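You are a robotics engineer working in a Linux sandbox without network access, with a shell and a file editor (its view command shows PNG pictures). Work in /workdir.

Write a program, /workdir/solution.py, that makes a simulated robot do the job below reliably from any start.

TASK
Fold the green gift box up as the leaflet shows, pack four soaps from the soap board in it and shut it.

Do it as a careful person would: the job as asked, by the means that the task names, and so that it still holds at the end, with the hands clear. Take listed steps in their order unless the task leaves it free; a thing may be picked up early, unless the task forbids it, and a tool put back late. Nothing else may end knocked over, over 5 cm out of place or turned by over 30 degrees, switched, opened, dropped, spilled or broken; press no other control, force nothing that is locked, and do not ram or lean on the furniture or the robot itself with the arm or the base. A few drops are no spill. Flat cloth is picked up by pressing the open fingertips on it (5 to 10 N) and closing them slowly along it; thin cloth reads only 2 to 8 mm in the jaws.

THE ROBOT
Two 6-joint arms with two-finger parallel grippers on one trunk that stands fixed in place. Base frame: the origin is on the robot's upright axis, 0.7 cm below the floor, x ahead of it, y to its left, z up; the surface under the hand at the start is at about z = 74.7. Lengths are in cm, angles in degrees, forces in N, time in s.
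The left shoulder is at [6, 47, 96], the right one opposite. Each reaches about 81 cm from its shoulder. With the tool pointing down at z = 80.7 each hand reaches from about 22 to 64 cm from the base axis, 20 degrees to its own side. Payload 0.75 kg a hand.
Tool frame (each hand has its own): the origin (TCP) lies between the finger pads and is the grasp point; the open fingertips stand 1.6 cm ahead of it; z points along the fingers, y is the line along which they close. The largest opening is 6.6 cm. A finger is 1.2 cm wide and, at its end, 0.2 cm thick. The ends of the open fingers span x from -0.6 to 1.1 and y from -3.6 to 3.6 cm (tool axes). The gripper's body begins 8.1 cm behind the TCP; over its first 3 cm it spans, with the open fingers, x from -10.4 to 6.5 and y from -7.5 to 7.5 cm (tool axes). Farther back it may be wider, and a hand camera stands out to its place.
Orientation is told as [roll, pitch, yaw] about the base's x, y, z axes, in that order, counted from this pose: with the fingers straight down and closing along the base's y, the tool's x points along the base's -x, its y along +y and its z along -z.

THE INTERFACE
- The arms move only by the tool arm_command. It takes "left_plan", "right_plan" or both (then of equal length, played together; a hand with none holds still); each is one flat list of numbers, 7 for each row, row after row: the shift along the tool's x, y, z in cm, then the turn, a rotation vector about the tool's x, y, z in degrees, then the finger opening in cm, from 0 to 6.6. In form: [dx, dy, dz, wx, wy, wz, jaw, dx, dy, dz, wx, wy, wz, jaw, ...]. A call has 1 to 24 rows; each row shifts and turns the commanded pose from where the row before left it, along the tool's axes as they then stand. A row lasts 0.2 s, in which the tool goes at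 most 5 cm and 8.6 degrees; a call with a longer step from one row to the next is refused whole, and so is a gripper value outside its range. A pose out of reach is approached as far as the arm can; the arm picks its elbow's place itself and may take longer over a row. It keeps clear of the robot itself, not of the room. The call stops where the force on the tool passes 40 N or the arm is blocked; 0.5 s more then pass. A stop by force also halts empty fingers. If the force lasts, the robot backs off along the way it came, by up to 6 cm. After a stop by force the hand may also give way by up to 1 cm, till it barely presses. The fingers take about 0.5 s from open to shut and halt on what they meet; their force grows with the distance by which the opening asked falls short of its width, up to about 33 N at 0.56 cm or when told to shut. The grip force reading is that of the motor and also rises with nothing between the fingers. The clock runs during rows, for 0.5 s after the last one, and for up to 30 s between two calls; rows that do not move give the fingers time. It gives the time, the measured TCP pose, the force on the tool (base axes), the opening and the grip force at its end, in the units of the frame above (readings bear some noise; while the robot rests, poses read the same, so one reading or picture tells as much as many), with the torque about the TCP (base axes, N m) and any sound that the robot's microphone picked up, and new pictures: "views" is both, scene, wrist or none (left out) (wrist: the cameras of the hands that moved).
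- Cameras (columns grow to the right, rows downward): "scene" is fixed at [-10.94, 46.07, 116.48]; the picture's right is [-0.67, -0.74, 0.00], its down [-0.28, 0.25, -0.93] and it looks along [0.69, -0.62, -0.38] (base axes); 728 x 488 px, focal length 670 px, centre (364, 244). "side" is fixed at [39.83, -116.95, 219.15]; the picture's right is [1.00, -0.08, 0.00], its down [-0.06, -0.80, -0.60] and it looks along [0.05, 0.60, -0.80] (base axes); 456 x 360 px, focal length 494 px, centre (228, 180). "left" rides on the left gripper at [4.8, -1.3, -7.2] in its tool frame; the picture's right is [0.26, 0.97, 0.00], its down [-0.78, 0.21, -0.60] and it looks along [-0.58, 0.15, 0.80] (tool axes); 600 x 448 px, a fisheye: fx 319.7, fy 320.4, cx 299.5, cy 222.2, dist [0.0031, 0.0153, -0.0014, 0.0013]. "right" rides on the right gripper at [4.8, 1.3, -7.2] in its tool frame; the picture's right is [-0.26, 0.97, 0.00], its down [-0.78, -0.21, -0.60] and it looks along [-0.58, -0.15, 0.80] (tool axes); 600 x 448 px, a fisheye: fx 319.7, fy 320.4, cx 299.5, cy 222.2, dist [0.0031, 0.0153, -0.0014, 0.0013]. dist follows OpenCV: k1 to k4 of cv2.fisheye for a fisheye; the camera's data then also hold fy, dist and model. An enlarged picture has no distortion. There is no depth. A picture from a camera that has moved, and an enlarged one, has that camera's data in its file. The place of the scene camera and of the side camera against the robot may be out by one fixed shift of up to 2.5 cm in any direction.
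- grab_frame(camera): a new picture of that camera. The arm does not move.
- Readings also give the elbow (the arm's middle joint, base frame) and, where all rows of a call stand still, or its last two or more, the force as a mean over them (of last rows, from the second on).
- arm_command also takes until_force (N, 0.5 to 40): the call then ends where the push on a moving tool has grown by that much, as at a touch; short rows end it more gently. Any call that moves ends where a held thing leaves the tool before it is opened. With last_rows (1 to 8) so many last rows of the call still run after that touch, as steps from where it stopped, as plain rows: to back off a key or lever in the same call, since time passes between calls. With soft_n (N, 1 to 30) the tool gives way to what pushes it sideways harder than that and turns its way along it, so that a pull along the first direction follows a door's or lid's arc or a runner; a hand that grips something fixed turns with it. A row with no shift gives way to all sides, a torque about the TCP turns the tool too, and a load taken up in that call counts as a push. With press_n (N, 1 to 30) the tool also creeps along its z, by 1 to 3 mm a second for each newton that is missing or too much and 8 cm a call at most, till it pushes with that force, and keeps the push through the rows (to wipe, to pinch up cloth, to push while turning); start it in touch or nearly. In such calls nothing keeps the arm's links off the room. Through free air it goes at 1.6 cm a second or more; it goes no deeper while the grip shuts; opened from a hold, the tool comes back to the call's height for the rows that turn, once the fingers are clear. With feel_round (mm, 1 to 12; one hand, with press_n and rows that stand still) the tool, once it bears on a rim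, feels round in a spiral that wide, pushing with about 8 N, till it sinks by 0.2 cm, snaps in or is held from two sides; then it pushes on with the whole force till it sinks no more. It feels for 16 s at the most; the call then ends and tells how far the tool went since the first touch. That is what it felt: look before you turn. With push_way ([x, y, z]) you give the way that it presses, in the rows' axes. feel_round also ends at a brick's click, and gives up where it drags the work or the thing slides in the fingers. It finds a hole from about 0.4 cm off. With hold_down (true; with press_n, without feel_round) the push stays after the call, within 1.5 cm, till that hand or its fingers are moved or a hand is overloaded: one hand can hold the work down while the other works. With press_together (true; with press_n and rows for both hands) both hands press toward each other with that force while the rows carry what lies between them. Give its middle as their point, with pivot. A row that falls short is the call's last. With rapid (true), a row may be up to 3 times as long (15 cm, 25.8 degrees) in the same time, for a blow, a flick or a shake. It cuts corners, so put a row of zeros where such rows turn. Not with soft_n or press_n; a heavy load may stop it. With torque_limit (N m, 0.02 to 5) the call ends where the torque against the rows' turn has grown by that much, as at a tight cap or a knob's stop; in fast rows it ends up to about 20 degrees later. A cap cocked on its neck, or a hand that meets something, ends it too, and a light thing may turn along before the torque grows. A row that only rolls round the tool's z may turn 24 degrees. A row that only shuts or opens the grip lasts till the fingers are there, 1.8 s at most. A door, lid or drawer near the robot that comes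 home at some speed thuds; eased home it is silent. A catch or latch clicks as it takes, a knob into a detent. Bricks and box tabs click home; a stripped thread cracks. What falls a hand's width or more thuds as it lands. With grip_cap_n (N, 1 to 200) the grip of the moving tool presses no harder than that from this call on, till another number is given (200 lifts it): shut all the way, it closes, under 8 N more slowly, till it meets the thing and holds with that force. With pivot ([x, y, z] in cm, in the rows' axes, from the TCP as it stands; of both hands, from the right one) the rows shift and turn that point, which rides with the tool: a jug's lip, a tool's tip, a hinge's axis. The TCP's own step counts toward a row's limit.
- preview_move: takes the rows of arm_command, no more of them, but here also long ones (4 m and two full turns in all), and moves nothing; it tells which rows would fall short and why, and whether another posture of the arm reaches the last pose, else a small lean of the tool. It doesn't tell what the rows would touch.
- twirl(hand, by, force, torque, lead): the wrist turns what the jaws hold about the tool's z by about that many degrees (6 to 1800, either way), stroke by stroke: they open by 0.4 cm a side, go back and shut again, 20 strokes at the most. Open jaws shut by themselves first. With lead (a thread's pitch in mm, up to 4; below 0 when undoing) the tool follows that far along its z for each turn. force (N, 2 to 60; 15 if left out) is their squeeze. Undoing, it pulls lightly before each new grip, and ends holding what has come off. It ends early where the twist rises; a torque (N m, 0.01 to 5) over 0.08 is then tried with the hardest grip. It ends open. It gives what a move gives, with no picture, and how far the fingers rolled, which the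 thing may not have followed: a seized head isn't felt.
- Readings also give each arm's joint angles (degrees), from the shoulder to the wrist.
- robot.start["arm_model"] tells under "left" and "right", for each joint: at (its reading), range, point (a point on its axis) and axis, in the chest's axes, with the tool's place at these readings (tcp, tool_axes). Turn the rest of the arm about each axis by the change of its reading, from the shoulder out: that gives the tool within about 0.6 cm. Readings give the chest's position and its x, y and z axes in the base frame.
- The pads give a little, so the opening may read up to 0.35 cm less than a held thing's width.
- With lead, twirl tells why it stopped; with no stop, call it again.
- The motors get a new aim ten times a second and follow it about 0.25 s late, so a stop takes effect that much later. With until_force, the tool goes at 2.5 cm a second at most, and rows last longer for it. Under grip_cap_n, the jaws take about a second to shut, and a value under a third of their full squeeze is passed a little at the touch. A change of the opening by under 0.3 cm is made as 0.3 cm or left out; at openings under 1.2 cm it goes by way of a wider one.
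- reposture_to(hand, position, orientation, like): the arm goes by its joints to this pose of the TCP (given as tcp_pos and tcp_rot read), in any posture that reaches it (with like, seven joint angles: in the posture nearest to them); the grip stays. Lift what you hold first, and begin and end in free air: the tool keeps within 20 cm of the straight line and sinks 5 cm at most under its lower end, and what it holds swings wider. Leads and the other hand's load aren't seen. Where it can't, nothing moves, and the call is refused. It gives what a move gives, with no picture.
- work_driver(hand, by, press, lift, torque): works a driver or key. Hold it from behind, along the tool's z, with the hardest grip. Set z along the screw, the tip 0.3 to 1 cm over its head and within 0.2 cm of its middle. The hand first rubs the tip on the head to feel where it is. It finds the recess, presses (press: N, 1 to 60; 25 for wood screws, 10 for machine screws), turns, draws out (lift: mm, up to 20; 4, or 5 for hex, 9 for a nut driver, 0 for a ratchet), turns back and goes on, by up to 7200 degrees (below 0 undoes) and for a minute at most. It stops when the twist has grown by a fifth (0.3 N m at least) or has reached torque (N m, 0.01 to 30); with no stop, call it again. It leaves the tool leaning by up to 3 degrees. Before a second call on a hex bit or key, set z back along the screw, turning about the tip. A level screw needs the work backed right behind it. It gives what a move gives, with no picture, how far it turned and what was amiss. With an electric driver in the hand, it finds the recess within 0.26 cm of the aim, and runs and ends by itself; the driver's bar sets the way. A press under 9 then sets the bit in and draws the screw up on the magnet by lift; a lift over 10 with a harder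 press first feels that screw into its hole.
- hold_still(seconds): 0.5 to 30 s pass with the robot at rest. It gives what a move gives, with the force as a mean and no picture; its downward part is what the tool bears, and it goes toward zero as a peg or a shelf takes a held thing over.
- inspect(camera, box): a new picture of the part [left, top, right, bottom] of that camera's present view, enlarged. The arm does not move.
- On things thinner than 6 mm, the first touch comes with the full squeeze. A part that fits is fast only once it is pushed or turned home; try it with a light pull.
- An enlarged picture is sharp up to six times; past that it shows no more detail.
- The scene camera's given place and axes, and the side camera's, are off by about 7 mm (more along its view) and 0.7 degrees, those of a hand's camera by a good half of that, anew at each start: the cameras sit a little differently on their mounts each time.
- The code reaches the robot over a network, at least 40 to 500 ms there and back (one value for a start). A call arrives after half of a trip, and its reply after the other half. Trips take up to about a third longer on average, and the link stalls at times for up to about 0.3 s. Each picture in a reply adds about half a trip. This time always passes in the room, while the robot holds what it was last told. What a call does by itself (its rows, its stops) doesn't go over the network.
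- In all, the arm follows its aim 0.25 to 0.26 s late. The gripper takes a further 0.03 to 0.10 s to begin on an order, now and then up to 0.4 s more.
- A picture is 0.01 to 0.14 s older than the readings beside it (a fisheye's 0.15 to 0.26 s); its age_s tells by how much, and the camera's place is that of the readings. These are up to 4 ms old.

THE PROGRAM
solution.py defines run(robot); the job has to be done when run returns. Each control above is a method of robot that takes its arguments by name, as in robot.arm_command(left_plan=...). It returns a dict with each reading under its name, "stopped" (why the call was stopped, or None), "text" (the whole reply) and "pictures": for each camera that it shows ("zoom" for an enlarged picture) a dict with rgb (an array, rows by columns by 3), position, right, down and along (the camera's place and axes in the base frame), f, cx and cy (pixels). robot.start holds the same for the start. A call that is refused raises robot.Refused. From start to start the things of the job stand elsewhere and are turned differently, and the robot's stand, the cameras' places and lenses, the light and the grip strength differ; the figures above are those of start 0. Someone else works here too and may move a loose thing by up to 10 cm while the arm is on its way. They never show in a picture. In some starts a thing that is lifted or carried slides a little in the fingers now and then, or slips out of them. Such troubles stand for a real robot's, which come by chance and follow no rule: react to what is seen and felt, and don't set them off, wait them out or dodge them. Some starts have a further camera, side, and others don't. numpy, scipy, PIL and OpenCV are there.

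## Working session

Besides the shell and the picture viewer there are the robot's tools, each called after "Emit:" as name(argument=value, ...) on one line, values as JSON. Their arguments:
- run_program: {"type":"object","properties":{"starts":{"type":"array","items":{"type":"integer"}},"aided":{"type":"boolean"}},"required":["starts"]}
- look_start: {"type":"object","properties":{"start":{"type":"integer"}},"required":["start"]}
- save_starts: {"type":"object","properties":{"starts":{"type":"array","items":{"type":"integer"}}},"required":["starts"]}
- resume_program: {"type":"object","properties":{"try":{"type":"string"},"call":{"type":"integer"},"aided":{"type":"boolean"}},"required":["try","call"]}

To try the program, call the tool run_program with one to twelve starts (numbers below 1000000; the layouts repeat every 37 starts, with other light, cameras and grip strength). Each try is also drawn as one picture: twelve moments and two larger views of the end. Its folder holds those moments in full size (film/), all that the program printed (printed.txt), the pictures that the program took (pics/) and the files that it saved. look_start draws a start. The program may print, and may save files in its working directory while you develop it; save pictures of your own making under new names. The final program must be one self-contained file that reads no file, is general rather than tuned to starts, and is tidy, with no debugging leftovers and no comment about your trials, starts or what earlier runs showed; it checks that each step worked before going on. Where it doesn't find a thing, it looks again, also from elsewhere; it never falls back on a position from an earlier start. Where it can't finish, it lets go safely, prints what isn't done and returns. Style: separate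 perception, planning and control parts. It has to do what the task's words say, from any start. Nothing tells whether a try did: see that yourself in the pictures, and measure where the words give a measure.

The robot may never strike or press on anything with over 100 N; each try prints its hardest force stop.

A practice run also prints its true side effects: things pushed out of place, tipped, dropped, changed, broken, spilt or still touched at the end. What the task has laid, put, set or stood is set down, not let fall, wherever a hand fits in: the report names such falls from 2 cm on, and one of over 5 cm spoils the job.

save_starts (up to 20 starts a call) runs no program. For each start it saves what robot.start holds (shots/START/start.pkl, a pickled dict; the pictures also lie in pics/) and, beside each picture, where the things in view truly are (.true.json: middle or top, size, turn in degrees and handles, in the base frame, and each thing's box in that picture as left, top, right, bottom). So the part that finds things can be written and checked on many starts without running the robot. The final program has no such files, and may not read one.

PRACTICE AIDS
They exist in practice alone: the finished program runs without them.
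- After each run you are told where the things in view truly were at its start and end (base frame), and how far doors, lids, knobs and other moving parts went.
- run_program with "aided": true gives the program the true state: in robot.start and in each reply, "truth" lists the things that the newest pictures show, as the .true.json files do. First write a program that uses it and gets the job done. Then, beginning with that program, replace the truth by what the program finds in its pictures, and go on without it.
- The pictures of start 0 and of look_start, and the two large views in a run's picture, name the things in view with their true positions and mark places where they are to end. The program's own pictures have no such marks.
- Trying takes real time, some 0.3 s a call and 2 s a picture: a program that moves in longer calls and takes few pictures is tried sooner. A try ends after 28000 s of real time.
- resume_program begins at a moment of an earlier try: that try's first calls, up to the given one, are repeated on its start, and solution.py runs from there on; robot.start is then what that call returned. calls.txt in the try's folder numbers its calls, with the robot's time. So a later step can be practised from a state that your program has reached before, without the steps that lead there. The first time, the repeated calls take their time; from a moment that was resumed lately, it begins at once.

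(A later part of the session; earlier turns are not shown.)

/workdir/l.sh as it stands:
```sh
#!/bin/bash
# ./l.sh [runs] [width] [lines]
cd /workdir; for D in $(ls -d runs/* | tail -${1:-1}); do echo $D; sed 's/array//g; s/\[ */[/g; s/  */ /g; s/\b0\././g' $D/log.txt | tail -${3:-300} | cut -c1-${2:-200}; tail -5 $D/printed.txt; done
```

```bash
cd /workdir && ./l.sh 1 170 1000
```

```text
runs/067_start12
STEP 8 435 roll the front wall over and lock it [] real 0
PREPARE 435
BEGIN 435 right pin {'point': (2, -4, 0), 'force': 22, 'lean': 5, 'heading': -100, 'spin': 180}
 436 r at [1.9 -3.9 9.4] e [-.1 .1 .1] F [-2 -1 2] gap .08 /.0 .0 s-=77 s+=84 in=23 to=4 e--=88 e-+=84 e+-=86 e++=84 B=[37.6 -24.1 4.5]
LOOK 439 [37.8 -24.2 4.6] [-. -. .1] to=-0(4) in=27(23) 0s
 440 r at [2.1 -3.8 2. ] e [.1 .2 .3] F [2 0 4] gap .0 /.0 8.4 
 441 r at [1.7 -4.1 .2] e [-.3 -.1 -.1] F [3 2 21] gap .0 /.0 9.8 
BEGIN 441 left roll_front {'u': -6.5, 'flip': 1, 'ease': 0}
 442 l at [-6.4 21.3 8. ] e [.1 . -. ] F [-3 6 3] gap .0 /.0 24.7 
LOOK 445 [37.8 -24.2 4.6] [-. -.1 .1] to=-0(4) in=28(23) 0s
 446 l at [-6.5 20.3 1. ] e [-. . -.] F [-2 5 4] gap .0 /.0 23.9 
 447 l at [-6.4 7.1 6.9] e [.1 -.2 .6] F [-3 11 4] gap 4.62 /4.6 1.3 in=43 to=14 fr=86 e-+=88 e++=89 B=[37.7 -24.4 4.7]
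 448 l at [-6.5 6.7 4.5] e [-. -.5 1.9] F [3 -9 17] gap 3.67 /3.5 7.0 s-=80 in=94 to=12 fr=89 e-+=89 e++=90
 449 r at [1.8 -4.8 11.3] e [-. .1 .1] F [0 0 -4] gap .0 /.0 9.0 s-=81 in=101 to=14 B=[37.7 -24.4 4.8]
BEGIN 449 right squeeze_front {'u': 6.5, 'flip': 1, 'lean': 24}
450 !! ['stopped in row 8 (left hand): the held thing left the tool; the commanded pose is now the measured one']
 450 r at [5.7 1.5 11.8] e [. . .] F [-3 -1 -1] gap 2.5 /5.0 .0 s-=82 in=106 to=16 e-+=90
 451 r at [6.5 7.5 10.9] e [-. -. -.2] F [-11 -6 -1] gap 4.96 /5.0 .1 s-=83 in=107
LOOK 454 [38. -24.5 4.8] [.1 . -. ] to=30(16) in=85(107) e-+=84(90) e++=83(90) 0s
 455 r at [6.5 7.4 5.6] e [-. -.1 . ] F [2 1 3] gap 4.96 /5.0 .0 
 456 r at [6.6 7.6 3.8] e [.1 .4 1. ] F [-7 -2 20] gap 2.89 /2.7 14.0 s-=84 in=116 to=22 fr=90 B=[38.1 -24. 7.3]
 457 l at [-6.2 10.3 13.2] e [.4 -.9 3.4] F [5 -11 -2] gap 4.17 /4.1 .1 s-=86 s+=86 in=117 to=32 e-+=91 e++=91 B=[38.2 -24.2 8.4]
 458 r at [6.6 8. 2.6] e [.1 .1 .4] F [-10 -5 12] gap 1.36 /1.1 16.7 s-=87 s+=87 in=123 to=47 e-+=90 e++=90 B=[38.6 -24.5 9.3] tilt=2
BEGIN 458 left pin {'point': (-5.5, 7.8, 5.6), 'force': 22, 'lean': 40, 'heading': 100, 'spin': 90}
 459 l at [-5.1 7.4 19.3] e [.4 -.4 4.3] F [-3 9 0] gap .0 /.0 21.2 s-=88 in=122 to=51 B=[38.6 -24.6 9.7]
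 460 l at [-5.1 7.4 19.3] e [.4 -.4 4.3] F [-3 9 -1] gap .0 /.0 21.5 s+=88
LOOK 463 [39. -24.5 9.8] [.2 .2 .1] to=90(51) in=90(122) 0s
 464 l at [-5.2 6.6 12. ] e [.3 -1.1 4.5] F [0 -2 2] gap .0 /.0 21.4 to=52 ba=1
 465 l at [-5.7 8.3 5.9] e [-.2 .5 . ] F [1 -4 3] gap .0 /.0 20.7 ba=0 B=[38.6 -24.6 9.9]
 466 l at [-6. 9.5 3.3] e [-.4 1.6 -2.4] F [1 -2 2] gap .0 /.0 21.0 B=[38.7 -24.6 10.2]
 467 l at [-6.2 10.6 1. ] e [-.7 2.7 -4.7] F [2 -1 1] gap .0 /.0 21.5 B=[38.7 -24.6 10. ]
468 !! ["left hand out of reach, approached as far as the arm can: row 1 (row 1: the arm would meet the robot's body; short by .8 cm and 1.0 degrees)"]
 468 l at [-6.4 11.4 -.3] e [. . .] F [1 -5 7] gap .0 /.0 21.2 
 469 r at [6.3 7.6 2.3] e [.1 .2 .1] F [4 2 15] gap 1.38 /1.3 4.2 s-=87 s+=87 to=50 e--=87 B=[38.9 -24.6 10.4] tilt=1
 470 r at [6.3 7.7 2.3] e [.1 .3 .1] F [-3 -1 9] gap .93 /.8 17.7 s-=88 s+=88 in=121 to=58 B=[38.9 -24.6 10. ] tilt=2
 471 r at [6.3 7.6 2.1] e [.1 .2 -.1] F [-7 -2 7] gap 1.76 /1.8 .3 s-=87 s+=87 in=118 to=50 B=[39. -24.3 9.5] tilt=0
 472 r at [6.3 7.6 2.1] e [.1 .2 -.1] F [-4 -1 6] gap .98 /.8 15.0 s-=88 s+=88 in=122 to=56 B=[39.1 -24.6 9.5] tilt=1
 473 r at [6.2 7.6 2. ] e [. .2 -.2] F [5 2 7] gap 1.48 /1.5 1.3 in=119 to=52 B=[39.1 -24.3 8.4] tilt=0
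 474 r at [6.2 7.6 2. ] e [. .2 -.2] F [-5 -2 7] gap .86 /.6 19.7 in=121 to=58 B=[39. -24.5 8.2] tilt=1
 475 l at [-6.8 14.5 12.3] e [-.2 .3 -2.2] F [2 -10 -2] gap .0 /.0 21.4 in=120 to=59 B=[39. -24.5 8.4]
 476 r at [6.1 7.5 10.5] e [-.1 .1 -.7] F [0 0 -3] gap 4.99 /5.0 .1 s-=77 s+=87 in=72 to=32 fr=52 e++=85 B=[39.1 -24.4 7.9] tilt=0
LOOK 480 [39.4 -24.5 8.2] [. -. .3] fr=51(52) to=90(32) in=90(72) s-=89(77) e-+=89(84) 1s
FAILED 480 Traceback (most recent call last):
 File "solution.py", line 2000, in run
 f(*args)
 ~^^^^^^^
 File "solution.py", line 1855, in lock_front
 self.achieve(lambda: self.folds["front"] > 83 and self.folds["top"] + self.folds["inner"] > 160, front_plans, act, 1)
 ~~~~~~~~~~~~^^^^^^^^^^^^^^^^^^^^^^^^^^^^^^^^^^^^^^^^^^^^^^^^^^^^^^^^^^^^^^^^^^^^^^^^^^^^^^^^^^^^^^^^^^^^^^^^^^^^^^^^^
 File "solution.py", line 1796, in achieve
 raise GiveUp("it did not work")
<run_path>.GiveUp: it did not work

 481 l at [8.3 59.4 26.8] e [.1 -.1 -.6] F [5 -3 1] gap 4.96 /4.9 .0 e-+=84
 482 l at [.6 71.2 29.3] e [. . -.] F [5 -2 2] gap 6.46 /6.6 .0 
 483 r at [-12.8 -19.7 29.6] e [-.3 .2 .2] F [6 0 3] gap 6.39 /6.6 .1 w+=1
```

```bash
cd /workdir && ls && wc -l src/*.py && cat b.sh j.sh l.sh d.sh && cat dev/wrap.py dev/t_job.py
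```

```text
__pycache__
b.sh
d.sh
dev
geo0.py
j.sh
l.sh
m.sh
mk.sh
mont.py
old
pics
r.sh
rect0.py
runs
shots
solution.py
src
start0
summ.py
top0.py
z.sh
  185 src/10_geometry.py
  129 src/20_box.py
  313 src/30_vision.py
   77 src/35_table.py
   89 src/37_soaps.py
  118 src/40_room.py
  217 src/45_strokes.py
  199 src/47_planner.py
   60 src/48_plans.py
   97 src/50_arm.py
   93 src/60_driver.py
  177 src/65_cell.py
  141 src/70_job.py
 1895 total
#!/bin/bash
# ./b.sh dev/t_x.py : dev build;  ./b.sh : final build
cd /workdir; if [ $# -gt 0 ]; then cat src/*.py dev/wrap.py "$@" > solution.py; else cat src/*.py > solution.py; fi; python3 -m py_compile solution.py && python3 -c "import solution"
#!/bin/bash
# ./j.sh LAST [run call]
cd /workdir; if [ -n "$2" ]; then R="('$2',$3)"; else R=None; fi; echo "LAST,RESUME,KEEP=$1,$R,1" > /tmp/cfg.py; ./b.sh dev/t_job.py /tmp/cfg.py $4
#!/bin/bash
# ./l.sh [runs] [width] [lines]
cd /workdir; for D in $(ls -d runs/* | tail -${1:-1}); do echo $D; sed 's/array//g; s/\[ */[/g; s/  */ /g; s/\b0\././g' $D/log.txt | tail -${3:-300} | cut -c1-${2:-200}; tail -5 $D/printed.txt; done
#!/bin/bash
# ./d.sh run from to : detail lines
cd /workdir; sed 's/array//g; s/\[ */[/g; s/  */ /g; s/\b0\././g; s/ \]/]/g' runs/$1*/log.txt | awk -v a=$2 -v b=$3 '{n=($1+0>0)?$1+0:(($2+0>0)?$2+0:n)} n>=a && n<=b' | cut -c1-${4:-170}
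# ---------------------------------------------------------------- dev wrapper
import pickle, builtins, types, time, traceback, io
np.set_printoptions(precision=2, suppress=True, linewidth=200)
_log = None
def log(*a):
    global _log
    _log = _log or open('log.txt', 'w')
    builtins.print(*a, file=_log, flush=True)
class _P(pickle.Pickler):
    def persistent_id(s, o):
        if isinstance(o, Spy): return 'robot'
        if isinstance(o, (type, types.FunctionType)) and globals().get(o.__name__) is o: return o.__name__
class _U(pickle.Unpickler):
    def persistent_load(s, k): return globals().get('SPY') if k == 'robot' else globals()[k]
def dump(o, f):
    with open(f, 'wb') as h: _P(h).dump(o)
def undump(f): return _U(open(f, 'rb')).load()
View.__getstate__ = lambda s: {**s.__dict__, 'rgb': cv2.imencode('.jpg', np.clip(s.rgb + .5, 0, 255).astype('u1'), [1, 98, cv2.IMWRITE_JPEG_SAMPLING_FACTOR, cv2.IMWRITE_JPEG_SAMPLING_FACTOR_444])[1]}
View.__setstate__ = lambda s, d: s.__dict__.update(d, rgb=(d['rgb'] if d['rgb'].ndim == 3 else cv2.imdecode(d['rgb'], 1)).astype(np.float32))
NAMES = {('side', -1): 'right side', ('side', 1): 'left side', ('wing', -1): 'right lid wing', ('wing', 1): 'left lid wing', 'flap': 'lid flap', 'inner': 'inner wall', 'top': 'wall top', 'front': 'front wall', 'back': 'back wall', 'lid': 'lid'}
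for s_ in (-1, 1):
    for t_ in (-1, 1): NAMES['ear', s_, t_] = ('left' if s_ > 0 else 'right') + (' front' if t_ > 0 else ' back') + ' ear'
def short(c): return c[:2] if isinstance(c, str) else c[0][0] + ''.join('+' if x > 0 else '-' for x in c[1:])
def true_frame(truth):
    th = {t['name'][15:]: t for t in truth if t['name'].startswith('green')}
    M = {'back wall': (0, -8.16), 'right side': (-9.65, 0), 'left side': (9.65, 0), 'front wall': (0, 8.15)}
    if '' not in th or not any(k in th for k in M): return None
    A = np.array([M[k] for k in M if k in th] + [(0, 0)]); Bq = np.array([th[k]['pivot'][:2] for k in M if k in th] + [th['']['centre'][:2]])
    a = A - A.mean(0); b = Bq - Bq.mean(0); an = atand((a[:, 0] * b[:, 1] - a[:, 1] * b[:, 0]).sum(), (a * b).sum())
    return flat_pose(*(Bq.mean(0) - turn(EZ * an)[:2, :2] @ A.mean(0)), an, (np.mean(th['']['foot_top_z']) + th['']['centre'][2]) / 2)
def xyy(T): return np.r_[T[:3, 3], yaw_of(T)]
class Spy:
    def __init__(s, robot):
        s.robot, s.start, s.Refused, s.n, s.folds, s.frame, s.tilt, s.soaps = robot, robot.start, robot.Refused, 0, {}, None, 0, []
        s.note(robot.start)
    def note(s, r):
        s.r = r
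        if r.get('truth'):
            d = {t['name'][15:]: t['now'] for t in r['truth'] if 'now' in t}
            s.folds.update({k: d[v] for k, v in NAMES.items() if v in d})
            f = true_frame(r['truth']); s.frame = s.frame if f is None else f
            s.tilt = ([t['tilt'] for t in r['truth'] if t['name'] == 'green gift box'] + [s.tilt])[0]
            s.soaps = [t for t in r['truth'] if t['name'] == 'soap'] or s.soaps
    def __getattr__(s, name):
        def call(**kw):
            r = getattr(s.robot, name)(**kw); s.n += 1; s.note(r)
            odd = [l for l in r['text'].split('\n') if l and not l.startswith(('left_', 'right_', 'chest', 'clock', 'truth', 'stops so far', 'taken')) and 'joints allow' not in l and 'picture' not in l]
            if odd: log(s.n, '  !!', [l[:160] for l in odd])
            return r
        return call
import os
_seen = {}
def changes():
    o = {short(c): round(a) for c, a in SPY.folds.items()}
    if SPY.frame is not None: o['B'] = str(xyy(SPY.frame).round(1)[[0, 1, 3]]); o['tilt'] = SPY.tilt
    new = ' '.join(f'{k}={v}' for k, v in o.items() if _seen.get(k, 0) != v); _seen.update(o); return new
def hook(cls, name):
    def deco(f):
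        old = getattr(cls, name); setattr(cls, name, lambda s, *a, **k: f(old, s, *a, **k))
    return deco
@hook(Driver, '_send')
def _(old, s, rows, grip):
    try: return old(s, rows, grip)
    finally:
        for h in rows:
            a = s.arms[h]; B = JOB.cell.box.frame if JOB.cell.box else np.eye(4)
            log(' ', SPY.n, h[0], 'at', apply(inverse(B), apply(a.pose, [.25, 0, TIP])).round(1), 'e', ((a.pose[:3, 3] - a.way.pose[:3, 3]) @ B[:3, :3]).round(1), 'F', (a.force @ B[:3, :3]).round().astype(int), 'gap', a.gap, '/%.1f' % a.jaw, SPY.r[h + '_finger_force'], changes())
@hook(Driver, 'view')
def _(old, s, name):
    v = old(s, name); VIEWS.append(v); return v
@hook(Cell, 'look')
def _(old, s, *hands, more=()):
    VIEWS[:] = more; before = s.box, dict(s.unsure); t = time.process_time()
    try: return old(s, *hands, more=more)
    except Upset: log('LOOK FAILED'); raise
    finally:
        if KEEP: dump((VIEWS, before, s.box, SPY.frame, dict(SPY.folds)), 'look%04d.pkl' % SPY.n)
        err = '' if SPY.frame is None or not hasattr(JOB, 'W') else (xyy(s.box.frame) - xyy(JOB.W @ SPY.frame))[[0, 1, 3]].round(1)
        log('LOOK', SPY.n, xyy(s.box.frame)[[0, 1, 3]].round(1), err, *[f'{short(c)}={a:.0f}' + (f'({SPY.folds[c]:.0f})' if c in SPY.folds else '') for c, a in s.box.folds.items() if c in before[1] or abs(a - SPY.folds.get(c, a)) > 3.5], '%.0fs' % (time.process_time() - t))
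@hook(Cell, 'begin')
def _(old, s, move, *a, **k):
    log('BEGIN', SPY.n, move.hand, move.stroke.__name__, {k: v for k, v in move.choice.items() if k != 'states'}); return old(s, move, *a, **k)
@hook(Cell, 'recover')
def _(old, s):
    log('RECOVER', SPY.n, traceback.format_exc().splitlines()[-1]); return old(s)
@hook(Cell, 'slide')
def _(old, s, path):
    log('SLIDE', xyy(path[0]).round(1), xyy(path[-1]).round(1)); return old(s, path)
def snapshot():
    c = JOB.cell; keep = c.room, c.planner, c.__dict__.pop('views', None); c.room = c.planner = None
    dump((JOB, STEP, HOME), 'st%04d.pkl' % SPY.n); c.room, c.planner, _ = keep
@hook(Cell, 'prepare')
def _(old, s, plans):
    snapshot(); log('PREPARE', SPY.n); return old(s, plans)
def run(robot):
    global SPY, JOB, STEP, HOME, VIEWS
    SPY = Spy(robot); VIEWS = []; t0 = time.time()
    if RESUME:
        d = '/workdir/runs/' + RESUME[0]; JOB, STEP, HOME = undump(d + '/st%04d.pkl' % RESUME[1]); HOME = HOME or d; SPY.n = RESUME[1]
        c = JOB.cell; c.room = undump(HOME + '/cell.pkl')[0].room; c.planner = Planner(c.room, {h: a.kin for h, a in c.arms.items()})
    else: JOB, STEP, HOME = Job(SPY), 0, None
    try:
        while STEP < min(LAST, len(JOB.steps())):
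            what, f, *args = JOB.steps()[STEP]; log('STEP', STEP, SPY.n, what, args, 'real %.0f' % (time.time() - t0)); STEP and snapshot()
            f(*args)
            if STEP == 0:
                if SPY.frame is not None: JOB.W = JOB.cell.box.frame @ inverse(SPY.frame)
                dump((JOB.cell, SPY.frame, SPY.start.get('truth')), 'cell.pkl')
            STEP += 1
        snapshot(); log('END', SPY.n, 'real %.0f' % (time.time() - t0))
    except Exception: log('FAILED', SPY.n, traceback.format_exc()[-600:])
    JOB.cell.let_go()
```

```bash
cd /workdir && cat src/00* src/10* src/20* 2>/dev/null
```

```text
import re
from collections import namedtuple
from contextlib import suppress
from itertools import product

import cv2
import numpy as np
from scipy import ndimage
from scipy.spatial import ConvexHull
from scipy.spatial.transform import Rotation

# ======================================================================================
# Geometry (cm and degrees; a pose is a 4 x 4 matrix)
# ======================================================================================

EX, EY, EZ = np.eye(3)
DOWN = np.diag([-1.0, 1.0, -1.0])
HANDS = ("left", "right")
OUTWARD = {"left": 1, "right": -1}


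def other_hand(hand):
    return HANDS[hand == "left"]


def sind(a):
    return np.sin(np.radians(a))


def cosd(a):
    return np.cos(np.radians(a))


def atand(y, x):
    return np.degrees(np.arctan2(y, x))


def wrap(a):
    return (a + 180.0) % 360.0 - 180.0


def length(v):
    return np.linalg.norm(v, axis=-1)


def unit(v):
    v = np.asarray(v, float)
    return v / (length(v)[..., None] + 1e-12)


def turn(vector):
    """Rotation matrix of a rotation vector."""
    x, y, z = np.radians(vector)
    angle = (x * x + y * y + z * z) ** 0.5 + 1e-12
    k = np.array([[0, -z, y], [z, 0, -x], [-y, x, 0]]) / angle
    return np.eye(3) + np.sin(angle) * k + (1 - np.cos(angle)) * k @ k


def turn_vector(rotation):
    return Rotation.from_matrix(rotation).as_rotvec(degrees=True)


def pose(rotation=None, place=(0, 0, 0)):
    T = np.eye(4)
    if rotation is not None:
        T[:3, :3] = rotation
    T[:3, 3] = place
    return T


def shift(x=0.0, y=0.0, z=0.0):
    return pose(None, (x, y, z))


def flat_pose(x, y, yaw, z=0.0):
    return pose(turn(EZ * yaw), (x, y, z))


def yaw_of(T):
    return atand(T[1, 0], T[0, 0])


def about(point, vector):
    """The rigid motion that turns by a rotation vector about a point."""
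    R = turn(vector)
    return pose(R, np.asarray(point) - R @ point)


def inverse(T):
    return pose(T[:3, :3].T, -T[:3, :3].T @ T[:3, 3])


def apply(T, points):
    return np.asarray(points, float) @ T[:3, :3].T + T[:3, 3]


def apply_each(poses, points):
    return points @ np.swapaxes(poses[..., :3, :3], -1, -2) + poses[..., None, :3, 3]


def blend(A, B, t):
    R = A[:3, :3] @ turn(turn_vector(A[:3, :3].T @ B[:3, :3]) * t)
    return pose(R, A[:3, 3] * (1 - t) + B[:3, 3] * t)


def separation(A, B):
    """Distance and angle between two poses."""
    cosine = (np.trace(A[:3, :3].T @ B[:3, :3]) - 1) / 2
    return length(A[:3, 3] - B[:3, 3]), np.degrees(np.arccos(np.clip(cosine, -1, 1)))


class Kinematics:
    """One six-joint arm. Joint angles are counted as for the right arm."""

    JOINTS = [0, 1, 3, 4, 5, 6]

    def __init__(self, start, hand):
        model = start["arm_model"][hand]
        points = np.array(model["point"])
        self.sign = np.array([1, 1, 1, 1, 1, 1] if hand == "right" else [-1, 1, 1, -1, 1, -1])
        self.limits = np.sort(np.array(model["range"])[self.JOINTS] * self.sign[:, None])
        self.shoulder = points[1] + np.round(start["chest position"], 1)
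        upper = points[3] - points[1]
        self.upper = length(upper)
        self.fore = length(points[5] - points[3])
        self.hand = length(points[5] - model["tcp"])
        heading = model["at"][0] * self.sign[0]
        self.crook = atand(upper @ turn(EZ * heading)[:, 0], upper[2]) - model["at"][1]

    def links(self, q):
        """Tool pose, elbow, wrist and the six joint axes."""
        waist = turn(EZ * q[0])
        lean = q[1] + self.crook
        elbow = self.shoulder + waist @ [sind(lean), 0, cosd(lean)] * self.upper
        fore = waist @ turn(EY * (q[1] + q[2]))
        wrist = elbow + fore[:, 2] * self.fore
        rolled = fore @ turn(EZ * q[3])
        tool = rolled @ turn(EY * q[4]) @ turn(EZ * q[5])
        axes = np.array([EZ, waist[:, 1], waist[:, 1], fore[:, 2], rolled[:, 1], tool[:, 2]])
        return pose(tool, wrist + tool[:, 2] * self.hand), elbow, wrist, axes

    def forward(self, q):
        return self.links(q)[0]

    def skeleton(self, q):
        """Points along the upper arm and the forearm, down to the gripper's body."""
        T, elbow, wrist, _ = self.links(q)
        joints = [self.shoulder - 15 * EZ, self.shoulder, elbow, wrist, apply(T, -15 * EZ)]
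        return np.linspace(joints[:-1], joints[1:], 12).reshape(-1, 3)

    def jacobian(self, q):
        """Shift of the TCP and turn of the tool for one degree of each joint."""
        T, elbow, wrist, axes = self.links(q)
        centres = np.array([self.shoulder, self.shoulder, elbow, wrist, wrist, wrist])
        return np.c_[np.radians(np.cross(axes, T[:3, 3] - centres)), axes].T

    def postures(self, poses):
        """Joint angles, with the wrist bent downward, and the reach to spare for any number of poses."""
        d = poses[..., :3, 3] - poses[..., :3, 2] * self.hand - self.shoulder
        cosine = (length(d) ** 2 - self.upper ** 2 - self.fore ** 2) / (2 * self.upper * self.fore)
        bend = np.degrees(np.arccos(np.clip(cosine, -1, 1)))
        lean = atand(length(d[..., :2]), d[..., 2]) - atand(self.fore * sind(bend), self.upper + self.fore * cosd(bend))
        heading = atand(d[..., 1], d[..., 0])
        x, y, z = np.moveaxis(poses[..., :3, :3], (-2, -1), (0, 1))
        x, y = x * cosd(heading) + y * sind(heading), y * cosd(heading) - x * sind(heading)
        x, z = x * cosd(lean + bend) - z * sind(lean + bend), x * sind(lean + bend) + z * cosd(lean + bend)
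        wrist = atand(y[2], x[2]), atand(np.hypot(x[2], y[2]), z[2]), atand(z[1], -z[0])
        q = np.stack([heading, lean - self.crook, bend + self.crook, *wrist], -1)
        return q, self.upper + self.fore - length(d)

    def solve(self, T):
        return self.postures(T)[0]


class Solid:
    """A convex body, given by its corners."""

    def __init__(self, corners):
        self.corners = np.array(list(corners), float)
        self.planes = np.unique(np.round(ConvexHull(self.corners).equations, 3), axis=0)

    def distance(self, points):
        return (np.tensordot(self.planes[:, :3], points, (1, -1)).T + self.planes[:, 3]).T.max(0)


# ======================================================================================
# The gift box: panels and creases, as they lie in the flat blank
# ======================================================================================
# The box's frame is in the middle of its floor: x runs along the front wall, y towards it.

CARD = 0.3
SIDE_X, EAR_Y, FRONT_Y, WALL = 9.65, 7.82, 8.15, 5.52
INNER_Y, WING_X, FLAP_Y = 14.33, 9.15, -29.0
SOAP = np.array([6.8, 4.4, 2.0])


class Panel:
    """A convex piece of card, hinged to its parent. Its cut edge is an open polyline."""

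    def __init__(self, name, parent, pivot, outward, corners, cuts=None):
        self.name, self.parent = name, parent
        self.pivot, self.outward = np.r_[pivot, 0.0], np.r_[outward, 0.0]
        self.axis = np.cross(self.outward, EZ)
        self.corners = np.array(corners, float)
        self.middle = self.corners.mean(0)
        self.normals = self._normals(self.corners, np.roll(self.corners, -1, 0))
        self.bounds = (self.normals * self.corners).sum(1)
        self.cuts = [np.array(c, float) for c in ([corners] if cuts is None else cuts)]

    def _normals(self, starts, ends):
        normals = unit(ends - starts)[:, ::-1] * [1, -1]
        return normals * np.sign(((starts - self.middle) * normals).sum())

    def outside(self, points):
        """How far points of the panel's plane lie outside its outline."""
        return (points[..., :2] @ self.normals.T - self.bounds).max(-1)

    def rim(self, step):
        """Points along the cut edges and the crease, with their outward directions."""
        points, normals = [], []
        for line in self.cuts + ([self.corners[[-1, 0]]] if self.parent else []):
            for a, b, normal in zip(line, line[1:], self._normals(line[:-1], line[1:])):
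                count = int(length(b - a) / step - 0.5)
                points += list(np.linspace(a, b, count + 2)[1:-1])
                normals += [normal] * count
        return np.reshape(points, (-1, 2)), np.reshape(normals, (-1, 2))

    def outline(self, step):
        """Points all round the panel."""
        sides = zip(self.corners, np.roll(self.corners, -1, 0))
        points = np.vstack([np.linspace(a, b, int(length(b - a) / step) + 1, endpoint=False) for a, b in sides])
        return np.c_[points, np.zeros(len(points))]

    def surface(self, step):
        """Points spread over the panel."""
        low, high = self.corners.min(0) + 0.25, self.corners.max(0) - 0.25
        axes = [np.linspace(a, b, int((b - a) / step + 1.7)) for a, b in zip(low, high)]
        points = np.stack(np.meshgrid(*axes, [0.0]), -1).reshape(-1, 3)
        return points[self.outside(points) < 0.1]


def make_panels():
    def strip(name, parent, y0, y1, half):
        corners = [(half, y0), (half, y1), (-half, y1), (-half, y0)]
        return Panel(name, parent, (0, y0), (0, np.sign(y1 - y0)), corners, [corners[:2], corners[2:]])

    def mirrored(half):
        return half + [(-x, y) for x, y in half[::-1]]

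    top = FRONT_Y + WALL
    inner = [(9.36, INNER_Y), (9.08, 19.68)]
    tabs = [(6.95, 19.68), (6.95, 19.98), (3.8, 19.98), (3.8, 19.68)]
    panels = [
        Panel("floor", None, (0, 0), (0, 1), mirrored([(SIDE_X, -FRONT_Y), (SIDE_X, FRONT_Y)]), []),
        strip("front", "floor", FRONT_Y, top, 9.8),
        strip("top", "front", top, INNER_Y, 9.4),
        Panel("inner", "top", (0, INNER_Y), (0, 1), mirrored(inner), [mirrored(inner + tabs)]),
        strip("back", "floor", -FRONT_Y, -top, 9.6),
        Panel("lid", "back", (0, -top), (0, -1), mirrored([(WING_X, -top), (WING_X, FLAP_Y)]), []),
        Panel("flap", "lid", (0, FLAP_Y), (0, -1), mirrored([(8.62, FLAP_Y), (7.48, -33.5)]))]
    side = np.array([(SIDE_X, -7.85), (15.11, -7.85), (15.11, 7.85), (SIDE_X, 7.85)])
    ear = np.array([(9.97, EAR_Y), (9.97, 13.82), (13.91, 13.82), (14.92, 11.82), (14.92, EAR_Y)])
    wing = np.array([(WING_X, -14.3), (9.9, -14.42), (10.9, -14.95), (11.86, -16.0), (12.88, -17.6),
                     (13.79, -19.45), (13.79, -26.4), (WING_X, -28.2)])
    for s in (-1, 1):
        panels.append(Panel(("side", s), "floor", (s * SIDE_X, 0), (s, 0), side * [s, 1]))
        panels.append(Panel(("wing", s), "lid", (s * WING_X, -22.9), (s, 0), wing * [s, 1]))
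        panels += [Panel(("ear", s, t), ("side", s), (s * 12.45, t * EAR_Y), (0, t), ear * [s, t]) for t in (-1, 1)]
    return {p.name: p for p in panels}


PANELS = make_panels()
CREASES = [name for name in PANELS if name != "floor"]


def lineage(name):
    """The creases between the floor and a panel."""
    return [] if name == "floor" else [name] + lineage(PANELS[name].parent)


class Box:
    """Where the box is and how far each crease is folded."""

    def __init__(self, frame, folds=None):
        self.frame = frame
        self.folds = {**dict.fromkeys(CREASES, 0.0), **(folds or {})}
        self.poses = {"floor": frame}
        for name in CREASES:
            p = PANELS[name]
            self.poses[name] = self.poses[p.parent] @ about(p.pivot, p.axis * self.folds[name])

    def folded(self, folds):
        return Box(self.frame, {**self.folds, **folds})

    def placed(self, frame):
        return Box(frame, self.folds)

    def surface(self, step):
        return np.vstack([apply(T, PANELS[name].surface(step)) for name, T in self.poses.items()])

    def outlines(self, step):
        return np.vstack([apply(T, PANELS[name].outline(step)) for name, T in self.poses.items()])

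    def hides(self, points, eye):
        """Which points the card hides from an eye."""
        hidden = np.zeros(len(points), bool)
        for name, T in self.poses.items():
            local, viewer = apply(inverse(T), points), apply(inverse(T), eye)
            share = local[:, 2] / (local[:, 2] - viewer[2] + 1e-9)
            crossing = local + share[:, None] * (viewer - local)
            hidden |= (share > 0) & (share < 1) & (PANELS[name].outside(crossing) < 0.15)
        return hidden
```

```bash
cd /workdir && cat src/45* src/48*
```

```text
# ======================================================================================
# Planning: strokes (each gives the phases of one hand's motion, in the box's frame)
# ======================================================================================

def ahead(v, z, u=0.0):
    return np.array([u, v, z])


def pin(box, point, force, lean, heading, spin):
    """Hold the card down with the shut fingers."""
    R = leaning([cosd(heading), sind(heading), 0], lean) @ turn(EZ * (heading + spin)) @ DOWN
    on = touch(R, np.add(point, EZ * 0.25))
    return [Phase([raised(on, 9), raised(on, 1.5)], touching=False),
            Phase([on, touch(R, np.add(point, EZ * 0.25), force=-EZ * force)]),
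            Phase([on, withdrawn(raised(on, 1), 10)])]


def lift(box, name, top, flip, lean, along=0.0):
    """Bend a panel up with one hand: one fingertip pins the card inside the crease, the other raises the edge.

    Card springs back, so it takes three strokes: two that pinch the edge and one that
    pushes the face, and this one goes on to the angle top and stays there for a while.
    """
    panel, angle = PANELS[name], box.folds[name]
    width = ((panel.corners - panel.pivot[:2]) @ panel.outward[:2]).max()
    span = width * cosd(angle)
    roomy = max(WIDE - 0.8 - span, (WIDE - span) / 2)
    inset = min(roomy + 0.5 * (angle > 55), 0.45 if name == "inner" else width - 0.6)
    start, end, force, cap = (-2.4, 44, 22, 13) if angle < 5 else (-1, 44, 16 if angle < 25 else 12, 9)
    level = turn(panel.outward * lean) @ upright(flip * panel.outward)
    grip_height = width * sind(angle - start) - inset * sind(start)

    def slope(tilt):
        return np.degrees(np.arcsin(min(1, (grip_height + inset * sind(tilt)) / width)))

    def gap(tilt):
        return min(WIDE, width * cosd(slope(tilt)) + inset * cosd(tilt))

    def way(tilt, jaw=WIDE, height=0.0, push=0.0, squeeze=0.0, inside=inset):
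        point = panel.pivot + panel.axis * along - panel.outward * inside + EZ * (0.1 + height + 0.6 * abs(sind(lean)))
        return touch(turn(panel.axis * tilt) @ level, point, -flip, min(WIDE, jaw), -EZ * push, squeeze)

    if angle > 40:
        start = 1
    entry, tilts = min(inset, roomy - 0.5 * (angle > 25)), np.linspace(start, end, 8)
    phases = [Phase([way(start, height=8, inside=entry), way(start, height=max(1.2, grip_height - 1.5), inside=entry),
                     way(start, height=0.9)], touching=False),
              Phase([way(start), way(start, push=force)])]
    if angle > 40:
        phases += [Phase([way(t, gap(t) + 0.2, push=force) for t in tilts], grip=8)]
    else:
        phases += [Phase([way(start, gap(start), push=force, squeeze=s) for s in (0, 0.8)], grip=cap),
                   Phase([way(t, gap(t), push=force, squeeze=1) for t in tilts[1:]])]
    if top and slope(end) > 48:
        left = 180 - min(top, 132 + np.degrees(np.arcsin(0.7 * inset / width)))
        jaw = (inset * sind(left) - CARD / 2) / sind(end + left)
        phases += [Phase([way(end, jaw + more, push=8) for more in (0.8, 0, 0)], 0.3, 20, pause=7)]
    else:
        phases += [Phase([way(end, gap(end) + 0.4, push=5)], 0.2)]
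    free = way(end, height=0.4)
    return phases + [Phase([Way(*phases[-1].ways[-1][:2]), free], 0.25),
                     Phase([withdrawn(free, 5), way(5, height=8)], touching=False)]


def swing_ear(box, name, flip, lean):
    """Take an ear by its faces from above, bend it far in, wait, and bring it back square."""
    _, s, t = name
    start, side = box.folds[name], box.folds["side", s]

    def way(angle, jaw=0.0):
        def ear_pose(ahead_by):
            return box.folded({name: angle, ("side", s): max(side, min(88, side + ahead_by + (angle - start) / 3))}).poses[name]
        grasp = np.c_[np.cross(flip * EZ, -s * EX), flip * EZ, -s * EX]
        R = ear_pose(14)[:3, :3] @ turn(EZ * lean * s * t) @ grasp
        return touch(R, apply(ear_pose(0), [s * 12.6, t * 11.3, 0]), 0, jaw)

    loose = way(91, 2.5)
    return [Phase([withdrawn(way(start, 4), 8), way(start, 4)], touching=False),
            Phase([way(start)], grip=15),
            Phase([way(a) for a in np.linspace(start, 152, 20)], pause=7),
            Phase([way(a) for a in np.linspace(152, 91, 9)]),
            Phase([loose]),
            Phase([withdrawn(loose, 8)], touching=False)]


def roll_front(box, u, flip, ease):
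    """Raise the front wall by its bent inner wall, then turn the inner wall over with the upper finger."""
    def way(v, z, jaw=0.0, force=(0, 0, 0), lean=42):
        return touch(leaning(EY, lean) @ upright(flip * EY), ahead(v, z, u), -flip, jaw, force)

    def over(angle):
        v, z = 8.75 - 3.7 * sind(angle), 6.1 + 3.7 * cosd(angle)
        return way(v, z, (8.4 + 0.11 * z - v) / (cosd(42) + 0.11 * sind(42)), -EZ * min(10, (angle - 60) / 3))

    edge = FRONT_Y + WALL + 6.3 * cosd(box.folds["inner"]) + 1
    arc = zip(np.linspace(7.4, 8.2, 12), np.linspace(8, 108, 12), np.clip(np.arange(12) - 4, 0, 4.6))
    rising = [way(FRONT_Y + r * cosd(e), r * sind(e), jaw, 4 * ahead(-sind(e), cosd(e)), 42 - ease * max(0, 1 - e / 50))
              for r, e, jaw in arc]
    end = Way(*over(130)[:2])
    clear = moved(shift(0, 0.4, 3.5), end._replace(jaw=end.jaw + 0.6))
    return [Phase([way(edge + 1, 8, lean=42 - ease), way(edge, 1, lean=42 - ease)], touching=False),
            Phase(rising, 1),
            Phase([over(a) for a in (60, 70, 80, 90, 100, 110, 120, 130, 130)], 0.25),
            Phase([end, clear, withdrawn(clear, 5)], 1)]


def squeeze_front(box, u, flip, lean):
    """Straddle the half-turned inner wall and the front wall, and bring them together."""
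    R = leaning(EX * u, lean) @ upright(flip * EY)

    def way(angle, force=None, more=0.0):
        v = np.interp(angle, [120, 180], [8.3, 7.3]) - 3.8 * sind(angle)
        outer = np.interp(angle, [120, 160], [8.8, 8.4])
        push = 5 + 14 * sind(angle) if force is None else force
        return touch(R, ahead(v, 6 + 3.8 * cosd(angle), u), -flip, outer - v + more, -EZ * push)

    near, loose = way(120, 0, 1.2), way(180, 0)._replace(jaw=5)
    return [Phase([raised(near, 7), raised(near, 1.5)], touching=False),
            Phase([near, way(130), way(140), way(148), way(148)], 0.4, 40),
            Phase([way(a) for a in (156, 164, 172, 180, 180)], 0.3),
            Phase([way(180, 0), loose, loose, raised(loose, 9)])]


def raise_back(box, s, flip, lean):
    """Lift the lid by one of its wings, which starts the back wall's crease."""
    def way(angle, jaw=0.0, force=0.0):
        R = leaning(EY, 0.6 * angle - 15 - lean) @ leaning(-s * EX, 14) @ upright(flip * EX)
        point = apply(box.folded({"back": angle}).poses["lid"], [s * (WING_X - 0.4), -22.3, 2.4])
        return touch(R, point, 0, jaw, force * ahead(sind(angle - 20), cosd(angle - 20)))

    start, loose = box.folds["back"], way(32, 4.5)
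    return [Phase([withdrawn(way(start, 5), 7), way(start, 5)], touching=False),
            Phase([way(start)], grip=7),
            Phase([way(a, force=4) for a in np.linspace(start, 56, 10)], 1.5, pause=3),
            Phase([way(a) for a in np.linspace(56, 32, 4)]),
            Phase([loose]),
            Phase([withdrawn(loose, 8)], touching=False)]


def behind_lid(box, back, lid, radius, distance):
    return apply(box.folded({"back": back, "lid": lid}).poses["lid"], [0, -FRONT_Y - WALL - radius, -distance])


def push_lid(box, states, spin):
    """Push the lid from behind through these angles of back wall and lid; the last ones let it come back."""
    def way(back, lid, distance=0.35):
        R = leaning(-EY, np.interp(back + lid, [90, 170], [45, 20])) @ turn(EZ * spin) @ DOWN
        return touch(R, behind_lid(box, back, lid, 13, distance))

    now = box.folds["back"], box.folds["lid"]
    peak = int(np.argmax(np.sum(states, 1)))
    before = moved(shift(y=-6 if sum(now) < 30 else -4), way(*now, 2.35))
    after = moved(shift(y=-3), way(*states[-1], 2.35))
    return [Phase([raised(before, 9), before], touching=False),
            Phase([way(*now)] + [way(*state) for state in states[:peak + 1] if sum(state) > sum(now)], 1.2, pause=4),
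            Phase([way(*state) for state in states[peak + 1:]] + [after], 1.5)]


def cup_lid(box, flip):
    """Hold the lid half shut with one finger while the other backs the back wall, then follow it down."""
    def way(back, lid, distance=0.2, force=8.0):
        tip = behind_lid(box, back, lid, 4.5, distance)
        _, v, z = tip - ahead(-8.35, 4.2)
        lean = 45 if lid < 50 else min(45, atand(z, v))
        push = force * (back > 80) * ahead(sind(back + lid), cosd(back + lid))
        return touch(leaning(-EY, lean) @ upright(flip * EY), tip, flip, 5.4 if lid < 57 else v / cosd(lean), push)

    back, lid = min(box.folds["back"], 70), min(box.folds["lid"], 45)
    before, end = way(back, lid, 2.2), way(90, 90, force=0)
    return [Phase([moved(shift(0, -4, 4), before), before], touching=False),
            Phase([way(back, lid), way(70, lid + 4), way(89, lid + 6), way(89, 50), way(89, 58), way(89, 58)], 0.8),
            Phase([way(89, 66), way(89, 74), way(89, 74)], 0.5),
            Phase([way(89, 82), way(90, 90), way(90, 90)], 0.5),
            Phase([end, moved(shift(0, -3, 9), end)])]


def tuck_flap(box, flip, lean):
    """Stand before the front wall as a stop, then bend the flap in and lead it behind the inner wall."""
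    R = leaning(EY, 45 + lean) @ upright(flip * EX)

    def way(v, z):
        return touch(R, ahead(v, z), 0, 3)

    def on_flap(lid, flap, distance=0.4, force=7.0):
        pose_of_flap = box.folded({"back": 89, "lid": lid, "flap": flap}).poses["flap"]
        return touch(R, apply(pose_of_flap, [0, FLAP_Y - 2.8, -distance]), 0, 3, force * ahead(-1, -0.3))

    lid, flap = np.clip(box.folds["lid"], 56, 66), min(box.folds["flap"], 100)
    return [Phase([way(13, 9), way(9.8, 4)], touching=False),
            Phase([way(8.9, 4)], 0.5),
            Phase([way(13, 6), way(14, 13), on_flap(lid, flap, 4, 0), on_flap(lid, flap, 1.8, 0)], touching=False),
            Phase([on_flap(lid, flap, force=0)] + [on_flap(lid, a) for a in (*np.linspace(flap, 104, 6)[1:], 104)], 0.4),
            Phase([on_flap(a, 104) for a in (68, 72, 76, 76)], 0.4),
            Phase([way(9, 7.2), way(14, 12)], 1)]


def dragging(hold, motions):
    """Waypoints that take a hold along these motions, pulling against the friction that its own push makes."""
    ways = [moved(motion, hold) for motion in motions]
    if not hold.wrench.any():
        return [raised(way, 0.25) for way in ways] + ways[-1:]
    pull = np.r_[unit(ways[-1].pose[:3, 3] - hold.pose[:3, 3]) * -0.35 * hold.wrench[2], 0, 0, 0]
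    return [way._replace(wrench=way.wrench + pull) for way in ways + ways[-1:]] + ways[-1:] * 2


def drag_wall(box, name, along, flip, lean):
    """Take a standing wall by its faces."""
    panel, T = PANELS[name], box.poses[name]
    R = T[:3, :3] @ turn(EZ * lean) @ turn(panel.axis * -90) @ upright(flip * panel.outward)
    held = touch(R, apply(T, panel.pivot + panel.axis * along + panel.outward * 3.3))
    loose = held._replace(jaw=4)
    return [Phase([withdrawn(loose, 8), loose], touching=False),
            Phase([held], grip=12),
            Phase([loose]),
            Phase([withdrawn(loose, 8)], touching=False)]


# ======================================================================================
# Planning: the ways in which each step can be done
# ======================================================================================

FLIPS = [1, -1]
ROLLED = {"front": 90, "top": 30, "inner": 85}
LOCKED = {"front": 90, "top": 90, "inner": 90, **{c: 89 for s in (1, -1) for c in (("side", s), ("ear", s, 1))}}


def pinning(hand, box, points, force, later=(), leans=(15, 32, 50)):
    headings = [OUTWARD[hand] * heading for heading in (100, 70, 130, 40, 160)]
    return Part(hand, pin, box, later, point=[(*point, 0)[:3] for point in points], force=force, lean=list(leans),
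                heading=headings, spin=[180, 90, 270, 0])


def drag_plans(box):
    """Ways to slide the box, each with the most that it can turn it."""
    walls = [name for name in (("side", 1), ("side", -1), "front") if box.folds[name] > 70]
    if walls:
        for hand in HANDS:
            yield Plan(Part(hand, drag_wall, box, name=walls, along=[0, -3, 3], flip=FLIPS, lean=[0, -20, 20, -40, 40]),
                       supported=False), 180
    yield Plan(pinning("right", box, [(0, -3), (4, 0), (-4, -4)], 8), supported=False), 3
    if box.folds["inner"] < 5:
        yield Plan(pinning("left", box, [(0, 17)], 8), pinning("right", box, [(0, -3), (0, -20)], 8), supported=False), 180


def bend_plans(box, name, top):
    along = [0, -3, 3] if name[0] == "side" else [0]
    return [Plan(Part(hand, lift, box, name=name, top=top, flip=FLIPS, lean=[0, -12, 12, -25, 25], along=along))
            for hand in HANDS]


def ear_plans(box, name):
    later = [{name: 80}, {name: 150}]
    return [Plan(pinning(other_hand(hand), box, points, 12, later),
                 Part(hand, swing_ear, box, name=name, flip=FLIPS, lean=[0, -15, 15, -30, 30]))
            for hand, points in (("right", [(-5 * name[1], 17), (-5 * name[1], 11)]), ("left", [(-4 * name[1], -20)]))]


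def front_plans(box):
    rolled, locked = box.folded(ROLLED), box.folded(LOCKED)
    return [Plan(pinning("right", box, [(2 * s, -4)], 22, leans=(5, 15, 28)),
                 Part("left", roll_front, box, None, u=-6.5 * s, flip=FLIPS, ease=[0, 15, 30]),
                 Part("right", squeeze_front, rolled, u=6.5 * s, flip=FLIPS, lean=[0, 12, 24]),
                 pinning("left", locked, [(-5.5 * s, 7.8, 5.6)], 22, leans=(25, 40)))
            for s in (1, -1)]


def raise_plans(box):
    return [Plan(pinning("left", box, [(-4, 0), (4, 0)], 20, [{"back": 56}], (10, 20, 30)),
                 Part("right", raise_back, box, s=[1, -1], flip=FLIPS, lean=[0, -12, 12, 24]))]


def back_plans(box):
    states = ((25, 2), (40, 4), (55, 6), (70, 8), (89, 10), (70, 6), (48, 2))
    return [Plan(pinning("left", box, [(-4, 0), (4, 0)], 20, [{"back": 89, "lid": 10}], (20, 30, 40)),
                 Part("right", push_lid, box, None, states=states, spin=[0, 90, 180, 270]))]
```

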